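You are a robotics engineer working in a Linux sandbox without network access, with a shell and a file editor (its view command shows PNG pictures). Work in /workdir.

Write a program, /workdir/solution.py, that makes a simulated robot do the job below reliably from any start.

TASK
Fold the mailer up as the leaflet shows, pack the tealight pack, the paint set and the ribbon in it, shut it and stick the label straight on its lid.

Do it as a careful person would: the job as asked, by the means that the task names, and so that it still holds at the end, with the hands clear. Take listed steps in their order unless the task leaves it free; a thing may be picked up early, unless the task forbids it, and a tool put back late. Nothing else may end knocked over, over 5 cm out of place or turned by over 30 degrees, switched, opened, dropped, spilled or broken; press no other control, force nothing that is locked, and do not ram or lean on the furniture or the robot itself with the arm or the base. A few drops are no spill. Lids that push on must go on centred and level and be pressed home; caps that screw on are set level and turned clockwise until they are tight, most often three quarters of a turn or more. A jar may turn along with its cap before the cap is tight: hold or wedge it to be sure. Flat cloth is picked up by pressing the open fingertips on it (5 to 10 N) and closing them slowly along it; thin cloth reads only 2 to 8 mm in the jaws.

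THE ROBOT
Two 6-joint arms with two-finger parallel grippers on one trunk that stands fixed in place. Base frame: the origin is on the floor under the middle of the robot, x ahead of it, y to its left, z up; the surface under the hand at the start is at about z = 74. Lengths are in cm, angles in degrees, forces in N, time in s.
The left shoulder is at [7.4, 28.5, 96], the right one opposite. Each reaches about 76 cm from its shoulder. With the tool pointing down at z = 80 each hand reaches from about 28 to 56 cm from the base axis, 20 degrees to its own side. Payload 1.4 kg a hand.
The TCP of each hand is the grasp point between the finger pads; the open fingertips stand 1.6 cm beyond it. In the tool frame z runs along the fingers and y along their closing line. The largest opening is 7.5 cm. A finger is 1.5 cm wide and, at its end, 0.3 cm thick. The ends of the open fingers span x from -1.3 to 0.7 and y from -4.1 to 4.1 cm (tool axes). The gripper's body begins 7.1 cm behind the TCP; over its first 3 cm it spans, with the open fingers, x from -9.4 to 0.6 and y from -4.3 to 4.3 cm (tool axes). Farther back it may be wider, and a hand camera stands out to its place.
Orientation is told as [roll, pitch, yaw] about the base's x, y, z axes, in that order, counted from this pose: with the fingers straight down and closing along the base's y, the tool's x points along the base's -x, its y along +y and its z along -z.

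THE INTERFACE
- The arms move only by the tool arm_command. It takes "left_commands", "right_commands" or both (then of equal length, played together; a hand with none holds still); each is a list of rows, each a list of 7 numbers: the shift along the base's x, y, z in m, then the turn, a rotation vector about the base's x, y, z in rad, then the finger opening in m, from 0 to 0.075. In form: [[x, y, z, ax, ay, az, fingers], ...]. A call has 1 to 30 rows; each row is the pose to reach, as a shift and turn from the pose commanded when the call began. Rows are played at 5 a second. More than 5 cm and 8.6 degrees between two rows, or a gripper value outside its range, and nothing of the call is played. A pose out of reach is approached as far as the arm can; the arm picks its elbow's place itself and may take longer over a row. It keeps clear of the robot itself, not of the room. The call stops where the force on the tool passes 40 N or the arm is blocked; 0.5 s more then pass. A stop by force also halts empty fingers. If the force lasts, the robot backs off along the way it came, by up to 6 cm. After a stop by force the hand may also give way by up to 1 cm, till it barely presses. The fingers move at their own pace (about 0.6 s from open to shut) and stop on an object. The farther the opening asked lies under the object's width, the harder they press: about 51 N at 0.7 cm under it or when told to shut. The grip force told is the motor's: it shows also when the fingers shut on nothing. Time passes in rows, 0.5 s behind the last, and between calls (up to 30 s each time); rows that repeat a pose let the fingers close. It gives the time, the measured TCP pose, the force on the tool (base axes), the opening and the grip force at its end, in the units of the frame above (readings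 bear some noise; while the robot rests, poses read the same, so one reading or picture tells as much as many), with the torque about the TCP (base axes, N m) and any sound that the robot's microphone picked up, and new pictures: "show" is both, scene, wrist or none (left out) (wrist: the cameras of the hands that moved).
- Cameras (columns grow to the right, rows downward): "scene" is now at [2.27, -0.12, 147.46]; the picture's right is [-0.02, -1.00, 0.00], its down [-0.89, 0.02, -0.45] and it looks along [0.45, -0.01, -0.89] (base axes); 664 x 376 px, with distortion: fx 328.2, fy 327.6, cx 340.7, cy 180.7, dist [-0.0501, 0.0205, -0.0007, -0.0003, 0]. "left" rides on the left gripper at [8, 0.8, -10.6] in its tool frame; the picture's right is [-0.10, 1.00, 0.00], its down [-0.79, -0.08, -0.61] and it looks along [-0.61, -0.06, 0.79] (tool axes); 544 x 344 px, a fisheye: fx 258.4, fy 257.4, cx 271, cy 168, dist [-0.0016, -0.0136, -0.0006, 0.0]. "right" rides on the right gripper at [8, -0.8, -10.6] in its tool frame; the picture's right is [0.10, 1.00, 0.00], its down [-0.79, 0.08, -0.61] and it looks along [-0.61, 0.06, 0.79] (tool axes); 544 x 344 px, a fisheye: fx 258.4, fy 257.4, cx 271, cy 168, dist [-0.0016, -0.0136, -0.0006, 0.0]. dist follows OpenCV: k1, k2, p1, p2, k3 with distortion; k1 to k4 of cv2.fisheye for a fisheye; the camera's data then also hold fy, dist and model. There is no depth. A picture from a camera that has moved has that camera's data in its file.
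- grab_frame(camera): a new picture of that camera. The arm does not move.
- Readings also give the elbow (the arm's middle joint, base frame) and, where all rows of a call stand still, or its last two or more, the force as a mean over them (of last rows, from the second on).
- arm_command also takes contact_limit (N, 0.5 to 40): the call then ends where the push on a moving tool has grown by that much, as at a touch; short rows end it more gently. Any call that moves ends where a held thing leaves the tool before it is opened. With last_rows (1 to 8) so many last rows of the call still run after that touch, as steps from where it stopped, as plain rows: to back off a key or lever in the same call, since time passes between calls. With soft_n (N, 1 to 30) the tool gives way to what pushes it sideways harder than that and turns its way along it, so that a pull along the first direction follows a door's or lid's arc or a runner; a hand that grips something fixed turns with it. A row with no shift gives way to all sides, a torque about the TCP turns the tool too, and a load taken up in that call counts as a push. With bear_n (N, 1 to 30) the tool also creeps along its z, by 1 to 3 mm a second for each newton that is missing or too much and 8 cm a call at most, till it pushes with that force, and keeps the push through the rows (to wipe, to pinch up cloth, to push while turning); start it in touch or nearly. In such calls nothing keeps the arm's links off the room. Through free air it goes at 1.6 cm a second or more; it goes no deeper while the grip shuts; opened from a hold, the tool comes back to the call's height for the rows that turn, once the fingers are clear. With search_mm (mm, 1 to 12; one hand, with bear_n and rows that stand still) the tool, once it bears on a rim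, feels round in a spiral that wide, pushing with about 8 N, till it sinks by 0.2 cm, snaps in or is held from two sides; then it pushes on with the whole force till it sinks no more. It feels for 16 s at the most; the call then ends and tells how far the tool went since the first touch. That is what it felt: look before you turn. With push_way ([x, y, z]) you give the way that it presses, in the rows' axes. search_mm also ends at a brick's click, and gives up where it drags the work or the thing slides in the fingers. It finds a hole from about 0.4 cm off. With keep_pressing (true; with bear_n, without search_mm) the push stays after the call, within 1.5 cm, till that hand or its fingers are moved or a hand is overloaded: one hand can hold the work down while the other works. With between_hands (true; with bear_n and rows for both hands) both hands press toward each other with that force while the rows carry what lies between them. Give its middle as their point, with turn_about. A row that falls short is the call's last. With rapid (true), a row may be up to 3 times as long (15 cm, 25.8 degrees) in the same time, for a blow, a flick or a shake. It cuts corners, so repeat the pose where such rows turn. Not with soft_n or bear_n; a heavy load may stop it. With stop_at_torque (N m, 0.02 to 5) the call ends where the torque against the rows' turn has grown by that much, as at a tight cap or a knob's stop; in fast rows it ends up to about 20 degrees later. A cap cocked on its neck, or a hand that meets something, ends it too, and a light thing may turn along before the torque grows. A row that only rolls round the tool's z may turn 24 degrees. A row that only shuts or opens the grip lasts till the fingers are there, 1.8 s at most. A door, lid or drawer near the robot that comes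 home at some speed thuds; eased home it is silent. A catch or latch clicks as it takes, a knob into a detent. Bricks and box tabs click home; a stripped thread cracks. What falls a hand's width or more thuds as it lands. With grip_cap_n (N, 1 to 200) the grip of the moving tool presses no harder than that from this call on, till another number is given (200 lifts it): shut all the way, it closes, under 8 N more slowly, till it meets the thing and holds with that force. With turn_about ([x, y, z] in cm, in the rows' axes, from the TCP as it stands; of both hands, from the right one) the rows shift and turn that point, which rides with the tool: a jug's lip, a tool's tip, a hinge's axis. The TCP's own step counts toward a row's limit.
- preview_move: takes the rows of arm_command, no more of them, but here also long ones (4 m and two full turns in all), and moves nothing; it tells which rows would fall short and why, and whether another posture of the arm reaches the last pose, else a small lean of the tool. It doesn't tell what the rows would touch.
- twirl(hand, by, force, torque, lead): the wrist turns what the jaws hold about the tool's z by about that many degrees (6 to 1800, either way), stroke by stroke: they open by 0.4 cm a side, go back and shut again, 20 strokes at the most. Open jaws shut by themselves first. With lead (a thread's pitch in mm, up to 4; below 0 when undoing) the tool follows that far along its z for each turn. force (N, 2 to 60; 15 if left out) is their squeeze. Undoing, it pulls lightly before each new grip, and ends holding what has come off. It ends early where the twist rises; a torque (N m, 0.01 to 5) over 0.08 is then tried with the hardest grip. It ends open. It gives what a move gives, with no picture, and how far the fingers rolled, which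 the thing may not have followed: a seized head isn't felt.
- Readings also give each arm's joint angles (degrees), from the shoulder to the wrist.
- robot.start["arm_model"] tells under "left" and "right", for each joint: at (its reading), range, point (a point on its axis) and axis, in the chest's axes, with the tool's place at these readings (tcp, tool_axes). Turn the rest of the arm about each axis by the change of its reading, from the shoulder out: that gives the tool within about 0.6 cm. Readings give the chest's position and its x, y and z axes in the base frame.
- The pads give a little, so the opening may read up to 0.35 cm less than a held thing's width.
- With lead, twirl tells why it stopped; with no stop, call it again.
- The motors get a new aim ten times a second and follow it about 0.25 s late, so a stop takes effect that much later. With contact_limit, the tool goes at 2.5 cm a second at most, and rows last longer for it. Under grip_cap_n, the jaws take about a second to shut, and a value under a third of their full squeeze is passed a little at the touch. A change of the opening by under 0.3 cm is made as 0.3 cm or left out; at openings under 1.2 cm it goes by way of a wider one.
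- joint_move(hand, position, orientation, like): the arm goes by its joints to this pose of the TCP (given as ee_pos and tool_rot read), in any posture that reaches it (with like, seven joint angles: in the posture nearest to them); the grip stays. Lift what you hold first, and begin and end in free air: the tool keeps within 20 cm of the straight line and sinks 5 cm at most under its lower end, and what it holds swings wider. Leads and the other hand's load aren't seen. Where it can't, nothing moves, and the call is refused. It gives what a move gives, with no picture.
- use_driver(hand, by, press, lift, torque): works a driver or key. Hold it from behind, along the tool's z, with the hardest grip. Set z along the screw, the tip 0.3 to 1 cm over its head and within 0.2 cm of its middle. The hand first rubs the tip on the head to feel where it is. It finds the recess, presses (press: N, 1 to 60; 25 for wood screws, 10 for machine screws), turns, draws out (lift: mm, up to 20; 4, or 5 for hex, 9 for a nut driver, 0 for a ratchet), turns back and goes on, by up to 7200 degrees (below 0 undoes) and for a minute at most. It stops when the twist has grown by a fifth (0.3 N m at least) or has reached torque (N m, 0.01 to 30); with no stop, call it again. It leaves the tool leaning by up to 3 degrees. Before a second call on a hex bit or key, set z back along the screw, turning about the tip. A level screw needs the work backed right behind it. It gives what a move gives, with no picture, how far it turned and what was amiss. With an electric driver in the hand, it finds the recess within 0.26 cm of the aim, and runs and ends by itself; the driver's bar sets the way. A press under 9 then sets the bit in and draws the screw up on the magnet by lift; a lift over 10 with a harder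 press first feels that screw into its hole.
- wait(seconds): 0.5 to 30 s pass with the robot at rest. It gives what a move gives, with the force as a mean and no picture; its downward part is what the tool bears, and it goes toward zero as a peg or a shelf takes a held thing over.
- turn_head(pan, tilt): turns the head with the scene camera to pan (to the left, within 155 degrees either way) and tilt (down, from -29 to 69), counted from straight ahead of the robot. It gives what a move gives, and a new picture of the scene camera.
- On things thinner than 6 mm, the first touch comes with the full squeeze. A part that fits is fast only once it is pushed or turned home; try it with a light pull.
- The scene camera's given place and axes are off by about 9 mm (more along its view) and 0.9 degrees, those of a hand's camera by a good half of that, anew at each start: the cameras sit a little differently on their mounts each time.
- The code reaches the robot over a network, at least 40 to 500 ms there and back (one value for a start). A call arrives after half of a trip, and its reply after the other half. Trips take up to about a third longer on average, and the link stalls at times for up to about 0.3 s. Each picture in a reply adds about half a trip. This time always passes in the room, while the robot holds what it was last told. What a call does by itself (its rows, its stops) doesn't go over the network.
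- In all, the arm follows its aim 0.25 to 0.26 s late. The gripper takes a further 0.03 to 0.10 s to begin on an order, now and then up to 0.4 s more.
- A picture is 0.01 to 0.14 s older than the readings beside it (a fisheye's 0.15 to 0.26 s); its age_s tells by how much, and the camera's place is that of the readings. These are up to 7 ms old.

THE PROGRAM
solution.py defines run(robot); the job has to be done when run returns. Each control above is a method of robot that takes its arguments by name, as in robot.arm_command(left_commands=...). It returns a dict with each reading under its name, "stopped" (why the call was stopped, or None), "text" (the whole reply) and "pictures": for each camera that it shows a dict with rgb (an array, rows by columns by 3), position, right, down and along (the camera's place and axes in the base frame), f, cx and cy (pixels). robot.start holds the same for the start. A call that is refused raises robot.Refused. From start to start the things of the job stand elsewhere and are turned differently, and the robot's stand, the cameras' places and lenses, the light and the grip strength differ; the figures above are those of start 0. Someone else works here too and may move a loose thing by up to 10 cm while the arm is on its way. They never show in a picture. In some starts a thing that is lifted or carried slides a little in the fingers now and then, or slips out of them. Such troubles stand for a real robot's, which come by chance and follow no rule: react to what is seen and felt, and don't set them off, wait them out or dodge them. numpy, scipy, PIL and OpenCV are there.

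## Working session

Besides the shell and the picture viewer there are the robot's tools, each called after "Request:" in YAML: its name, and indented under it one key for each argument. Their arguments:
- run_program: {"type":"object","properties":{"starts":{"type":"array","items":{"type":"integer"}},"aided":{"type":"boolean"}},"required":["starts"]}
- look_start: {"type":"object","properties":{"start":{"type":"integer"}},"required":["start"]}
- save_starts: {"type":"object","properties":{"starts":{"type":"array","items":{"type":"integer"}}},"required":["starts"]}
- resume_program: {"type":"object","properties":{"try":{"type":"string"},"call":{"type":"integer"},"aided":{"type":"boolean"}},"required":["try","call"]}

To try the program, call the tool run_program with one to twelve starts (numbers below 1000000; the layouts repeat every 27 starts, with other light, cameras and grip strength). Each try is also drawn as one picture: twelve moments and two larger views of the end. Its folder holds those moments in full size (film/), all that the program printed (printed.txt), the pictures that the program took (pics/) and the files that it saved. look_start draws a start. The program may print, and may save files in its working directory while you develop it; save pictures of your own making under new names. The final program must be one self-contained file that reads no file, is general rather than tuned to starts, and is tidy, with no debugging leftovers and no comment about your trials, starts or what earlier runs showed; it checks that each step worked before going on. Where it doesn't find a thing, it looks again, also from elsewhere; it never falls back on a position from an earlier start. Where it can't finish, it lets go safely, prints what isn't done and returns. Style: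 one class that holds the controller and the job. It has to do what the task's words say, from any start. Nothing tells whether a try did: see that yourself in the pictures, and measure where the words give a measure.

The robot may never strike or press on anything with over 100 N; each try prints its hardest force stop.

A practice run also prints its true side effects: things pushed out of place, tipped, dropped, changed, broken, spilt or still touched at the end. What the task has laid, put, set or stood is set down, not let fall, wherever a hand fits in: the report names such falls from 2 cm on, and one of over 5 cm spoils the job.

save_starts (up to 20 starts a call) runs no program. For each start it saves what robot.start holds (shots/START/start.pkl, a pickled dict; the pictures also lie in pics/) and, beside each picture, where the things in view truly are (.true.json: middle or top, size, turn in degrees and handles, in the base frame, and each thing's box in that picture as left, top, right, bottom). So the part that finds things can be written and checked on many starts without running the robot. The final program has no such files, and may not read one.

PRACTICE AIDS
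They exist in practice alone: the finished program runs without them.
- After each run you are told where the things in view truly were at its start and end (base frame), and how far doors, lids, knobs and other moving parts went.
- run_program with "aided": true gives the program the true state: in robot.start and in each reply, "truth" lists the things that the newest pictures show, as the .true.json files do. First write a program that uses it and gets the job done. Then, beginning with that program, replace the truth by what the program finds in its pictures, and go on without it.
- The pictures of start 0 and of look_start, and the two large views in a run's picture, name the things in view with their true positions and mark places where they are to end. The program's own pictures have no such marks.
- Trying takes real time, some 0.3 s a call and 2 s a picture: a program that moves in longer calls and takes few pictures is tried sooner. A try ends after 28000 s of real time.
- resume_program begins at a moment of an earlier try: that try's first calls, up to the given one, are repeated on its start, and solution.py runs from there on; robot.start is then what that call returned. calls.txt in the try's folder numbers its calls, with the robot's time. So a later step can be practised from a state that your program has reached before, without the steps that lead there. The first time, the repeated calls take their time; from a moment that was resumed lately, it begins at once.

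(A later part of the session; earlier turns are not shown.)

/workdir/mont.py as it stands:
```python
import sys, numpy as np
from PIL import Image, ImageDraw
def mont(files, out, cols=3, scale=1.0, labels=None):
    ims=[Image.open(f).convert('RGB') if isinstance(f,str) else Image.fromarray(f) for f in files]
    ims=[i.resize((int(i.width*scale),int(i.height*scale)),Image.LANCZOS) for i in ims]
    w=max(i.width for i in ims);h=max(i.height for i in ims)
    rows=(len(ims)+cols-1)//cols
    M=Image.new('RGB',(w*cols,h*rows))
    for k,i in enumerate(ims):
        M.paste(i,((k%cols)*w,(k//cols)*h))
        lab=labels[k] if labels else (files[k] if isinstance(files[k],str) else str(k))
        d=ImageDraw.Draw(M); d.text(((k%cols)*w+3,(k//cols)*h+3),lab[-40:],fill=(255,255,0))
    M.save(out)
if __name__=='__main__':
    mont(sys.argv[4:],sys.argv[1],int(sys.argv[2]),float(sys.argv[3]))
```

Request:
run_program:
  starts: [27,29,35,40,41,49]
  aided: true

```text
start 27: the program ran to its end; ended at 97 s after 54 calls; force stops 0; side effects: none; picture: runs/071_start27/film.png
truly, at the start (base frame, cm): mailer middle [35.5, 4.3, 74.1], turned -86.0 degrees; tealight pack middle [34.2, -44.4, 75.9], turned -28.0 degrees; mailer inside top [35.9, 4.3, 74.3], turned -86.0 degrees; paint set middle [38.8, -36.7, 75.9], turned -35.0 degrees; ribbon middle [43.3, -28.9, 75.8], turned -31.0 degrees; label middle [44.5, 41.0, 81.5], turned -90.0 degrees; mailer front wall middle [26.8, 3.7, 74.1], turned to 0.0 degrees (shut 90.0, open 0.0); mailer left front ear middle [26.1, 15.7, 74.1], turned to -0.0 degrees (shut 90.0, open 0.0); mailer left outer wall middle [34.6, 17.2, 74.1], turned to -0.0 degrees (shut 90.0, open 0.0); mailer right front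 ear middle [27.7, -8.3, 74.1], turned to -0.0 degrees (shut 90.0, open 0.0); mailer right inner wall middle [36.8, -15.6, 74.1], turned to 0.0 degrees (shut 90.0, open 0.0); mailer left wall top middle [34.4, 20.7, 74.1], turned to 0.0 degrees (shut 90.0, open 0.0); mailer right wall top middle [36.6, -12.2, 74.1], turned to 0.0 degrees (shut 90.0, open 0.0); mailer back wall middle [44.3, 4.9, 74.1], turned to -0.0 degrees (shut 90.0, open 0.0); mailer right outer wall middle [36.4, -8.7, 74.1], turned to -0.0 degrees (shut 90.0, open 0.0); mailer left inner wall middle [34.2, 24.1, 74.1], turned to 0.0 degrees (shut 90.0, open 0.0)
truly, at the end (base frame, cm): mailer middle [35.5, 4.3, 74.1], turned -86.0 degrees; tealight pack middle [34.2, -44.4, 75.9], turned -28.0 degrees; mailer inside top [35.9, 4.3, 74.3], turned -86.0 degrees; paint set middle [38.8, -36.7, 75.9], turned -35.0 degrees; ribbon middle [43.3, -28.9, 75.8], turned -31.0 degrees; label middle [44.5, 41.0, 81.5], turned -90.0 degrees; project board middle [38.8, -36.7, 74.4], turned -31.0 degrees; label feeder middle [49.5, 41.0, 77.7], turned -90.0 degrees; mailer left inner wall middle [34.2, 24.1, 74.1], turned to 0.0 degrees (shut 90.0, open 0.0); mailer left wall top middle [34.4, 20.7, 74.1], turned to 0.0 degrees (shut 90.0, open 0.0); mailer left outer wall middle [34.6, 17.2, 74.1], turned to -0.0 degrees (shut 90.0, open 0.0); mailer left front ear middle [26.1, 15.7, 74.1], turned to -0.0 degrees (shut 90.0, open 0.0); mailer left back ear middle [43.4, 16.8, 74.1], turned to 0.0 degrees (shut 90.0, open 0.0); mailer right inner wall middle [36.8, -15.6, 74.1], turned to 0.0 degrees (shut 90.0, open 0.0); mailer right wall top middle [36.6, -12.2, 74.1], turned to 0.0 degrees (shut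 90.0, open 0.0); yellow t-shirt middle [61.7, -52.9, 77.4], its own corners (two of the hem, then the upper outer ends) [[71.4, -49.7, 74.3], [62.1, -49.4, 74.1], [54.8, -45.7, 74.4], [65.1, -62.5, 74.1]], the middle of its top edge [52.2, -57.0, 75.1], 23% lying open
truly, parts that move: mailer front wall turns from 90 (shut) to 0 (open) degrees: 0 at the start, 0 to 0 on the way, 0 at the end; mailer left front ear turns from 90 (shut) to 0 (open) degrees: -0 at the start, -0 to -0 on the way, -0 at the end; mailer left outer wall turns from 90 (shut) to 0 (open) degrees: -0 at the start, -0 to -0 on the way, -0 at the end; mailer right front ear turns from 90 (shut) to 0 (open) degrees: -0 at the start, -0 to -0 on the way, -0 at the end; mailer right inner wall turns from 90 (shut) to 0 (open) degrees: 0 at the start, 0 to 0 on the way, 0 at the end; mailer left wall top turns from 90 (shut) to 0 (open) degrees: 0 at the start, 0 to 0 on the way, 0 at the end; mailer right wall top turns from 90 (shut) to 0 (open) degrees: 0 at the start, 0 to 0 on the way, 0 at the end; mailer back wall turns from 90 (shut) to 0 (open) degrees: -0 at the start, -0 to -0 on the way, -0 at the end

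start 29: the program ran to its end; ended at 109 s after 54 calls; force stops 0; side effects: none; picture: runs/071_start29/film.png
truly, at the start (base frame, cm): mailer middle [42.1, -15.1, 74.1], turned -64.0 degrees; tealight pack middle [37.3, -41.8, 75.9], turned -108.0 degrees; mailer inside top [42.4, -14.9, 74.3], turned -64.0 degrees; paint set middle [45.7, -44.9, 75.9], turned -115.0 degrees; ribbon middle [54.1, -48.1, 75.8], turned -111.0 degrees; label middle [49.5, 26.0, 81.5], turned -90.0 degrees; mailer left inner wall middle [33.3, 2.8, 74.1], turned to 0.0 degrees (shut 90.0, open 0.0); mailer left wall top middle [34.8, -0.3, 74.1], turned to 0.0 degrees (shut 90.0, open 0.0); mailer left front ear middle [29.0, -8.1, 74.1], turned to -0.0 degrees (shut 90.0, open 0.0); mailer left outer wall middle [36.4, -3.4, 74.1], turned to -0.0 degrees (shut 90.0, open 0.0); mailer left back ear middle [44.6, -0.5, 74.1], turned to 0.0 degrees (shut 90.0, open 0.0); mailer front wall middle [34.2, -19.0, 74.1], turned to 0.0 degrees (shut 90.0, open 0.0); mailer left lid wing middle [52.9, 2.5, 74.1], turned to 0.0 degrees (shut 90.0, open 0.0); mailer back wall middle [50.0, -11.2, 74.1], turned to -0.0 degrees (shut 90.0, open 0.0); project board middle [45.7, -44.9, 74.4], turned -111.0 degrees; mailer lid middle [57.8, -7.4, 74.1], turned to -0.0 degrees (shut 90.0, open 0.0)
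truly, at the end (base frame, cm): mailer middle [42.1, -15.1, 74.1], turned -64.0 degrees; tealight pack middle [37.3, -41.8, 75.9], turned -108.0 degrees; mailer inside top [42.4, -14.9, 74.3], turned -64.0 degrees; paint set middle [45.7, -44.9, 75.9], turned -115.0 degrees; ribbon middle [54.1, -48.1, 75.8], turned -111.0 degrees; label middle [49.5, 26.0, 81.5], turned -90.0 degrees; project board middle [45.7, -44.9, 74.4], turned -111.0 degrees; mailer right front ear middle [39.6, -29.7, 74.1], turned to -0.0 degrees (shut 90.0, open 0.0); mailer right inner wall middle [50.8, -33.0, 74.1], turned to 0.0 degrees (shut 90.0, open 0.0); mailer right wall top middle [49.3, -29.9, 74.1], turned to 0.0 degrees (shut 90.0, open 0.0); mailer right outer wall middle [47.8, -26.8, 74.1], turned to -0.0 degrees (shut 90.0, open 0.0); mailer front wall middle [34.2, -19.0, 74.1], turned to 0.0 degrees (shut 90.0, open 0.0); label feeder middle [54.5, 26.0, 77.7], turned -90.0 degrees; mailer right back ear middle [55.1, -22.1, 74.1], turned to 0.0 degrees (shut 90.0, open 0.0); mailer left front ear middle [29.0, -8.1, 74.1], turned to -0.0 degrees (shut 90.0, open 0.0); mailer back wall middle [50.0, -11.2, 74.1], turned to -0.0 degrees (shut 90.0, open 0.0)
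truly, parts that move: mailer left inner wall turns from 90 (shut) to 0 (open) degrees: 0 at the start, 0 to 0 on the way, 0 at the end; mailer left wall top turns from 90 (shut) to 0 (open) degrees: 0 at the start, 0 to 0 on the way, 0 at the end; mailer left front ear turns from 90 (shut) to 0 (open) degrees: -0 at the start, -0 to -0 on the way, -0 at the end; mailer left outer wall turns from 90 (shut) to 0 (open) degrees: -0 at the start, -0 to -0 on the way, -0 at the end; mailer left back ear turns from 90 (shut) to 0 (open) degrees: 0 at the start, 0 to 0 on the way, 0 at the end; mailer front wall turns from 90 (shut) to 0 (open) degrees: 0 at the start, 0 to 0 on the way, 0 at the end; mailer left lid wing turns from 90 (shut) to 0 (open) degrees: 0 at the start, 0 to 0 on the way, 0 at the end; mailer back wall turns from 90 (shut) to 0 (open) degrees: -0 at the start, -0 to -0 on the way, -0 at the end

start 35: the program ran to its end; ended at 100 s after 54 calls; force stops 0; side effects: none; picture: runs/071_start35/film.png
truly, at the start (base frame, cm): mailer middle [32.1, -5.1, 74.1], turned -88.0 degrees; tealight pack middle [39.2, -41.3, 75.9], turned -61.0 degrees; mailer inside top [32.5, -5.1, 74.3], turned -88.0 degrees; paint set middle [47.3, -37.4, 75.9], turned -68.0 degrees; ribbon middle [55.4, -33.5, 75.8], turned -64.0 degrees; label middle [39.5, 36.0, 81.5], turned -90.0 degrees; mailer left front ear middle [23.0, 6.6, 74.1], turned to -0.0 degrees (shut 90.0, open 0.0); mailer left outer wall middle [31.7, 7.9, 74.1], turned to -0.0 degrees (shut 90.0, open 0.0); mailer left wall top middle [31.5, 11.4, 74.1], turned to 0.0 degrees (shut 90.0, open 0.0); mailer front wall middle [23.4, -5.4, 74.1], turned to 0.0 degrees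 (shut 90.0, open 0.0); mailer left inner wall middle [31.4, 14.8, 74.1], turned to 0.0 degrees (shut 90.0, open 0.0); mailer left back ear middle [40.4, 7.2, 74.1], turned to 0.0 degrees (shut 90.0, open 0.0); mailer back wall middle [40.9, -4.8, 74.1], turned to -0.0 degrees (shut 90.0, open 0.0); mailer right front ear middle [23.9, -17.4, 74.1], turned to -0.0 degrees (shut 90.0, open 0.0); mailer right outer wall middle [32.6, -18.1, 74.1], turned to -0.0 degrees (shut 90.0, open 0.0); mailer left lid wing middle [49.2, 6.6, 74.1], turned to 0.0 degrees (shut 90.0, open 0.0)
truly, at the end (base frame, cm): mailer middle [32.1, -5.1, 74.1], turned -88.0 degrees; tealight pack middle [39.2, -41.3, 75.9], turned -61.0 degrees; mailer inside top [32.5, -5.1, 74.3], turned -88.0 degrees; paint set middle [47.3, -37.4, 75.9], turned -68.0 degrees; ribbon middle [55.4, -33.5, 75.8], turned -64.0 degrees; label middle [39.5, 36.0, 81.5], turned -90.0 degrees; label feeder middle [44.5, 36.0, 77.7], turned -90.0 degrees; mailer right inner wall middle [32.9, -25.0, 74.1], turned to 0.0 degrees (shut 90.0, open 0.0); project board middle [47.3, -37.4, 74.4], turned -64.0 degrees; mailer right wall top middle [32.7, -21.5, 74.1], turned to 0.0 degrees (shut 90.0, open 0.0); mailer right outer wall middle [32.6, -18.1, 74.1], turned to -0.0 degrees (shut 90.0, open 0.0); mailer right front ear middle [23.9, -17.4, 74.1], turned to -0.0 degrees (shut 90.0, open 0.0); mailer right back ear middle [41.2, -16.7, 74.1], turned to 0.0 degrees (shut 90.0, open 0.0); yellow t-shirt middle [56.7, -57.9, 77.4], its own corners (two of the hem, then the upper outer ends) [[66.4, -54.7, 74.3], [57.1, -54.4, 74.1], [49.8, -50.7, 74.4], [60.1, -67.5, 74.1]], the middle of its top edge [47.2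, -62.0, 75.1], 23% lying open; mailer left inner wall middle [31.4, 14.8, 74.1], turned to 0.0 degrees (shut 90.0, open 0.0); mailer left wall top middle [31.5, 11.4, 74.1], turned to 0.0 degrees (shut 90.0, open 0.0)
truly, parts that move: mailer left front ear turns from 90 (shut) to 0 (open) degrees: -0 at the start, -0 to -0 on the way, -0 at the end; mailer left outer wall turns from 90 (shut) to 0 (open) degrees: -0 at the start, -0 to -0 on the way, -0 at the end; mailer left wall top turns from 90 (shut) to 0 (open) degrees: 0 at the start, 0 to 0 on the way, 0 at the end; mailer front wall turns from 90 (shut) to 0 (open) degrees: 0 at the start, 0 to 0 on the way, 0 at the end; mailer left inner wall turns from 90 (shut) to 0 (open) degrees: 0 at the start, 0 to 0 on the way, 0 at the end; mailer left back ear turns from 90 (shut) to 0 (open) degrees: 0 at the start, 0 to 0 on the way, 0 at the end; mailer back wall turns from 90 (shut) to 0 (open) degrees: -0 at the start, -0 to -0 on the way, -0 at the end; mailer right front ear turns from 90 (shut) to 0 (open) degrees: -0 at the start, -0 to -0 on the way, -0 at the end

start 40: the program ran to its end; ended at 122 s after 54 calls; force stops 0; side effects: none; picture: runs/071_start40/film.png
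truly, at the start (base frame, cm): mailer middle [46.1, -4.3, 74.1], turned -62.0 degrees; tealight pack middle [59.0, -33.1, 75.9], turned -121.0 degrees; mailer inside top [46.4, -4.1, 74.3], turned -62.0 degrees; paint set middle [66.4, -38.2, 75.9], turned -128.0 degrees; ribbon middle [73.8, -43.3, 75.8], turned -125.0 degrees; label middle [54.5, 36.0, 81.5], turned -90.0 degrees; mailer left front ear middle [32.8, 2.2, 74.1], turned to -0.0 degrees (shut 90.0, open 0.0); mailer left inner wall middle [36.6, 13.3, 74.1], turned to 0.0 degrees (shut 90.0, open 0.0); mailer left wall top middle [38.3, 10.2, 74.1], turned to 0.0 degrees (shut 90.0, open 0.0); mailer left outer wall middle [39.9, 7.2, 74.1], turned to -0.0 degrees (shut 90.0, open 0.0); mailer front wall middle [38.3, -8.4, 74.1], turned to 0.0 degrees (shut 90.0, open 0.0); mailer left back ear middle [48.0, 10.4, 74.1], turned to 0.0 degrees (shut 90.0, open 0.0); mailer back wall middle [53.8, -0.1, 74.1], turned to -0.0 degrees (shut 90.0, open 0.0); mailer right front ear middle [44.1, -19.0, 74.1], turned to -0.0 degrees (shut 90.0, open 0.0); mailer left lid wing middle [56.3, 13.7, 74.1], turned to 0.0 degrees (shut 90.0, open 0.0); mailer right outer wall middle [52.2, -15.7, 74.1], turned to -0.0 degrees (shut 90.0, open 0.0)
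truly, at the end (base frame, cm): mailer middle [46.1, -4.3, 74.1], turned -62.0 degrees; tealight pack middle [59.0, -33.1, 75.9], turned -121.0 degrees; mailer inside top [46.4, -4.1, 74.3], turned -62.0 degrees; paint set middle [66.4, -38.2, 75.9], turned -128.0 degrees; ribbon middle [73.8, -43.3, 75.8], turned -125.0 degrees; label middle [54.5, 36.0, 81.5], turned -90.0 degrees; mailer right front ear middle [44.1, -19.0, 74.1], turned to -0.0 degrees (shut 90.0, open 0.0); label feeder middle [59.5, 36.0, 77.7], turned -90.0 degrees; mailer left inner wall middle [36.6, 13.3, 74.1], turned to 0.0 degrees (shut 90.0, open 0.0); mailer left wall top middle [38.3, 10.2, 74.1], turned to 0.0 degrees (shut 90.0, open 0.0); mailer right inner wall middle [55.5, -21.8, 74.1], turned to 0.0 degrees (shut 90.0, open 0.0); mailer right wall top middle [53.9, -18.8, 74.1], turned to 0.0 degrees (shut 90.0, open 0.0); mailer right outer wall middle [52.2, -15.7, 74.1], turned to -0.0 degrees (shut 90.0, open 0.0); mailer front wall middle [38.3, -8.4, 74.1], turned to 0.0 degrees (shut 90.0, open 0.0); mailer left outer wall middle [39.9, 7.2, 74.1], turned to -0.0 degrees (shut 90.0, open 0.0); mailer left back ear middle [48.0, 10.4, 74.1], turned to 0.0 degrees (shut 90.0, open 0.0)
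truly, parts that move: mailer left front ear turns from 90 (shut) to 0 (open) degrees: -0 at the start, -0 to -0 on the way, -0 at the end; mailer left inner wall turns from 90 (shut) to 0 (open) degrees: 0 at the start, 0 to 0 on the way, 0 at the end; mailer left wall top turns from 90 (shut) to 0 (open) degrees: 0 at the start, 0 to 0 on the way, 0 at the end; mailer left outer wall turns from 90 (shut) to 0 (open) degrees: -0 at the start, -0 to -0 on the way, -0 at the end; mailer front wall turns from 90 (shut) to 0 (open) degrees: 0 at the start, 0 to 0 on the way, 0 at the end; mailer left back ear turns from 90 (shut) to 0 (open) degrees: 0 at the start, 0 to 0 on the way, 0 at the end; mailer back wall turns from 90 (shut) to 0 (open) degrees: -0 at the start, -0 to -0 on the way, -0 at the end; mailer right front ear turns from 90 (shut) to 0 (open) degrees: -0 at the start, -0 to -0 on the way, -0 at the end

start 41: the program ran to its end; ended at 102 s after 54 calls; force stops 0; side effects: none; picture: runs/071_start41/film.png
truly, at the start (base frame, cm): mailer middle [32.1, 11.3, 74.1], turned -100.0 degrees; tealight pack middle [30.1, -22.8, 75.9], turned -103.0 degrees; mailer inside top [32.5, 11.2, 74.3], turned -100.0 degrees; paint set middle [38.7, -25.3, 75.9], turned -110.0 degrees; ribbon middle [47.4, -27.7, 75.8], turned -106.0 degrees; label middle [39.5, 46.0, 81.5], turned -90.0 degrees; mailer front wall middle [23.5, 12.7, 74.1], turned to 0.0 degrees (shut 90.0, open 0.0); mailer back wall middle [40.8, 9.8, 74.1], turned to -0.0 degrees (shut 90.0, open 0.0); mailer right outer wall middle [30.0, -1.5, 74.1], turned to -0.0 degrees (shut 90.0, open 0.0); mailer right front ear middle [21.6, 0.9, 74.1], turned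 to -0.0 degrees (shut 90.0, open 0.0); mailer left outer wall middle [34.3, 24.1, 74.1], turned to -0.0 degrees (shut 90.0, open 0.0); mailer right back ear middle [38.7, -2.0, 74.1], turned to 0.0 degrees (shut 90.0, open 0.0); mailer right inner wall middle [28.8, -8.4, 74.1], turned to 0.0 degrees (shut 90.0, open 0.0); mailer left front ear middle [25.6, 24.6, 74.1], turned to -0.0 degrees (shut 90.0, open 0.0); mailer right wall top middle [29.4, -5.0, 74.1], turned to 0.0 degrees (shut 90.0, open 0.0); mailer left back ear middle [42.7, 21.7, 74.1], turned to 0.0 degrees (shut 90.0, open 0.0)
truly, at the end (base frame, cm): mailer middle [32.1, 11.3, 74.1], turned -100.0 degrees; tealight pack middle [30.1, -22.8, 75.9], turned -103.0 degrees; mailer inside top [32.5, 11.2, 74.3], turned -100.0 degrees; paint set middle [38.7, -25.3, 75.9], turned -110.0 degrees; ribbon middle [47.4, -27.7, 75.8], turned -106.0 degrees; label middle [39.5, 46.0, 81.5], turned -90.0 degrees; label feeder middle [44.5, 46.0, 77.7], turned -90.0 degrees; mailer left inner wall middle [35.5, 30.9, 74.1], turned to 0.0 degrees (shut 90.0, open 0.0); mailer left wall top middle [34.9, 27.5, 74.1], turned to 0.0 degrees (shut 90.0, open 0.0); project board middle [38.7, -25.3, 74.4], turned -106.0 degrees; mailer left front ear middle [25.6, 24.6, 74.1], turned to -0.0 degrees (shut 90.0, open 0.0); mailer left outer wall middle [34.3, 24.1, 74.1], turned to -0.0 degrees (shut 90.0, open 0.0); yellow t-shirt middle [56.7, -47.9, 77.4], its own corners (two of the hem, then the upper outer ends) [[66.4, -44.7, 74.3], [57.1, -44.4, 74.1], [49.8, -40.7, 74.4], [60.1, -57.5, 74.1]], the middle of its top edge [47.2, -52.0, 75.1], 23% lying open; mailer left back ear middle [42.7, 21.7, 74.1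], turned to 0.0 degrees (shut 90.0, open 0.0); mailer front wall middle [23.5, 12.7, 74.1], turned to 0.0 degrees (shut 90.0, open 0.0); mailer left lid wing middle [51.2, 19.2, 74.1], turned to 0.0 degrees (shut 90.0, open 0.0)
truly, parts that move: mailer front wall turns from 90 (shut) to 0 (open) degrees: 0 at the start, 0 to 0 on the way, 0 at the end; mailer back wall turns from 90 (shut) to 0 (open) degrees: -0 at the start, -0 to -0 on the way, -0 at the end; mailer right outer wall turns from 90 (shut) to 0 (open) degrees: -0 at the start, -0 to -0 on the way, -0 at the end; mailer right front ear turns from 90 (shut) to 0 (open) degrees: -0 at the start, -0 to -0 on the way, -0 at the end; mailer left outer wall turns from 90 (shut) to 0 (open) degrees: -0 at the start, -0 to -0 on the way, -0 at the end; mailer right back ear turns from 90 (shut) to 0 (open) degrees: 0 at the start, 0 to 0 on the way, 0 at the end; mailer right inner wall turns from 90 (shut) to 0 (open) degrees: 0 at the start, 0 to 0 on the way, 0 at the end; mailer left front ear turns from 90 (shut) to 0 (open) degrees: -0 at the start, -0 to -0 on the way, -0 at the end

start 49: the program ran to its end; ended at 95 s after 54 calls; force stops 0; side effects: none; picture: runs/071_start49/film.png
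truly, at the start (base frame, cm): mailer middle [35.7, -5.8, 74.1], turned -96.0 degrees; tealight pack middle [65.2, -32.5, 75.9], turned 87.0 degrees; mailer inside top [36.1, -5.8, 74.3], turned -96.0 degrees; paint set middle [56.2, -31.5, 75.9], turned 80.0 degrees; ribbon middle [47.3, -30.5, 75.8], turned 84.0 degrees; label middle [44.5, 36.0, 81.5], turned -90.0 degrees; mailer left front ear middle [28.2, 7.0, 74.1], turned to -0.0 degrees (shut 90.0, open 0.0); mailer front wall middle [27.0, -4.9, 74.1], turned to 0.0 degrees (shut 90.0, open 0.0); mailer right wall top middle [34.1, -22.2, 74.1], turned to 0.0 degrees (shut 90.0, open 0.0); mailer right inner wall middle [33.8, -25.6, 74.1], turned to 0.0 degrees (shut 90.0, open 0.0); mailer right outer wall middle [34.5, -18.7, 74.1], turned to -0.0 degrees (shut 90.0, open 0.0); mailer left outer wall middle [37.0, 7.2, 74.1], turned to -0.0 degrees (shut 90.0, open 0.0); mailer right front ear middle [25.9, -16.9, 74.1], turned to -0.0 degrees (shut 90.0, open 0.0); mailer left wall top middle [37.3, 10.7, 74.1], turned to 0.0 degrees (shut 90.0, open 0.0); mailer right back ear middle [43.2, -18.5, 74.1], turned to 0.0 degrees (shut 90.0, open 0.0); mailer left inner wall middle [37.6, 14.1, 74.1], turned to 0.0 degrees (shut 90.0, open 0.0)
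truly, at the end (base frame, cm): mailer middle [35.7, -5.8, 74.1], turned -96.0 degrees; tealight pack middle [65.2, -32.5, 75.9], turned 87.0 degrees; mailer inside top [36.1, -5.8, 74.3], turned -96.0 degrees; paint set middle [56.2, -31.5, 75.9], turned 80.0 degrees; ribbon middle [47.3, -30.5, 75.8], turned 84.0 degrees; label middle [44.5, 36.0, 81.5], turned -90.0 degrees; label feeder middle [49.5, 36.0, 77.7], turned -90.0 degrees; mailer right inner wall middle [33.8, -25.6, 74.1], turned to 0.0 degrees (shut 90.0, open 0.0); mailer right wall top middle [34.1, -22.2, 74.1], turned to 0.0 degrees (shut 90.0, open 0.0); mailer right outer wall middle [34.5, -18.7, 74.1], turned to -0.0 degrees (shut 90.0, open 0.0); mailer right front ear middle [25.9, -16.9, 74.1], turned to -0.0 degrees (shut 90.0, open 0.0); mailer right back ear middle [43.2, -18.5, 74.1], turned to 0.0 degrees (shut 90.0, open 0.0); project board middle [56.2, -31.5, 74.4], turned 84.0 degrees; mailer left inner wall middle [37.6, 14.1, 74.1], turned to 0.0 degrees (shut 90.0, open 0.0); mailer right lid wing middle [52.1, -18.4, 74.1], turned to 0.0 degrees (shut 90.0, open 0.0); mailer left wall top middle [37.3, 10.7, 74.1], turned to 0.0 degrees (shut 90.0, open 0.0)
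truly, parts that move: mailer left front ear turns from 90 (shut) to 0 (open) degrees: -0 at the start, -0 to -0 on the way, -0 at the end; mailer front wall turns from 90 (shut) to 0 (open) degrees: 0 at the start, 0 to 0 on the way, 0 at the end; mailer right wall top turns from 90 (shut) to 0 (open) degrees: 0 at the start, 0 to 0 on the way, 0 at the end; mailer right inner wall turns from 90 (shut) to 0 (open) degrees: 0 at the start, 0 to 0 on the way, 0 at the end; mailer right outer wall turns from 90 (shut) to 0 (open) degrees: -0 at the start, -0 to -0 on the way, -0 at the end; mailer left outer wall turns from 90 (shut) to 0 (open) degrees: -0 at the start, -0 to -0 on the way, -0 at the end; mailer right front ear turns from 90 (shut) to 0 (open) degrees: -0 at the start, -0 to -0 on the way, -0 at the end; mailer left wall top turns from 90 (shut) to 0 (open) degrees: 0 at the start, 0 to 0 on the way, 0 at the end
```

```bash
cd /workdir; for d in runs/071*; do echo $d; grep -E "calib|FAIL|Error|==|fit" $d/log.txt | cut -c1-200; done
```

```text
runs/071_start27
== find_the_mailer call 0 t=0 cpu=0 None 
    fit 2 moved [ 0.34 -0.07 -0.99] err [ 0.34 -0.37  1.  ] {} 254 0
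    fit 2 moved [ 0.33 -0.04 -1.06] err [ 0.33 -0.34  0.93] {} 263 0
calibrated True [35.13  4.83  4.9 ] gauge [ 0.37 -0.53 -0.89]
== slide call 38 t=67 cpu=7 [35.13  4.83  4.9 ] 
runs/071_start29
== find_the_mailer call 0 t=0 cpu=0 None 
    fit 2 moved [ 0.57 -0.26  0.84] err [-1.03  0.34 -1.22] {} 267 0
    fit 2 moved [ 0.59 -0.28  0.87] err [-1.01  0.32 -1.19] {} 270 0
calibrated True [ 41.12 -14.87  26.13] gauge [ 0.98 -0.23 -0.07]
== slide call 38 t=75 cpu=8 [ 41.12 -14.87  26.13] 
runs/071_start35
== find_the_mailer call 0 t=0 cpu=0 None 
    fit 2 moved [ 0.07 -0.41  1.37] err [-1.03 -0.31 -0.92] {} 167 2
    fit 2 moved [ 0.07 -0.41  1.38] err [-1.03 -0.31 -0.91] {} 167 1
calibrated True [32.3  -4.99  2.14] gauge [-0.2  -0.11  0.16]
== slide call 38 t=69 cpu=8 [32.3  -4.99  2.14] 
runs/071_start40
== find_the_mailer call 0 t=0 cpu=0 None 
    fit 2 moved [ 0.11 -0.01 -1.1 ] err [1.01 1.79 0.79] {} 260 0
    fit 2 moved [ 0.12 -0.02 -1.08] err [1.02 1.78 0.81] {} 268 0
calibrated True [46.11 -3.82 28.57] gauge [-0.01 -0.48 -0.46]
== slide call 38 t=84 cpu=6 [46.11 -3.82 28.57] 
runs/071_start41
== find_the_mailer call 0 t=0 cpu=0 None 
    fit 2 moved [-0.16  0.12 -1.03] err [ 0.24 -0.68 -0.29] {} 100 4
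    fit 2 moved [-0.16  0.17 -1.09] err [ 0.24 -0.63 -0.35] {} 96 2
calibrated True [ 31.74  10.67 -10.62] gauge [0.36 0.63 0.88]
== slide call 38 t=70 cpu=6 [ 31.74  10.67 -10.62] 
runs/071_start49
== find_the_mailer call 0 t=0 cpu=0 None 
    fit 2 moved [0.4  0.03 0.53] err [0.2  0.83 0.24] {} 177 1
    fit 2 moved [0.4  0.05 0.49] err [0.2  0.85 0.2 ] {} 176 1
calibrated True [35.5  -5.72 -5.8 ] gauge [ 0.2  -0.08  0.09]
== slide call 38 t=63 cpu=8 [35.5  -5.72 -5.8 ] 
```

```bash
cd /workdir; cat > sn.py <<'EOF'
"""sn.py 'run glob' 'snap glob' scale cols: montage of snaps"""
import sys,glob,pickle,numpy as np
from mont import mont
def load(run,pat): return [(f,pickle.load(open(f,'rb'))) for f in sorted(glob.glob(f'runs/{run}*/snap_{pat}.pkl'))]
if __name__=='__main__':
    S=load(sys.argv[1],sys.argv[2]); sc=float(sys.argv[3])
    mont([np.ascontiguousarray(d['camera'].rgb[::-1,::-1]) if d['camera'].fisheye else d['camera'].rgb for f,d in S],'view/'+(sys.argv[5] if len(sys.argv)>5 else 'a')+'.png',int(sys.argv[4]),sc,[f[5:-4].replace('/snap','') for f,d in S])
EOF
python3 sn.py 071 '*extra_scene' 1 2; python3 sn.py 071 '*extra_right' 0.55 5 b
```

```text
(no output)
```

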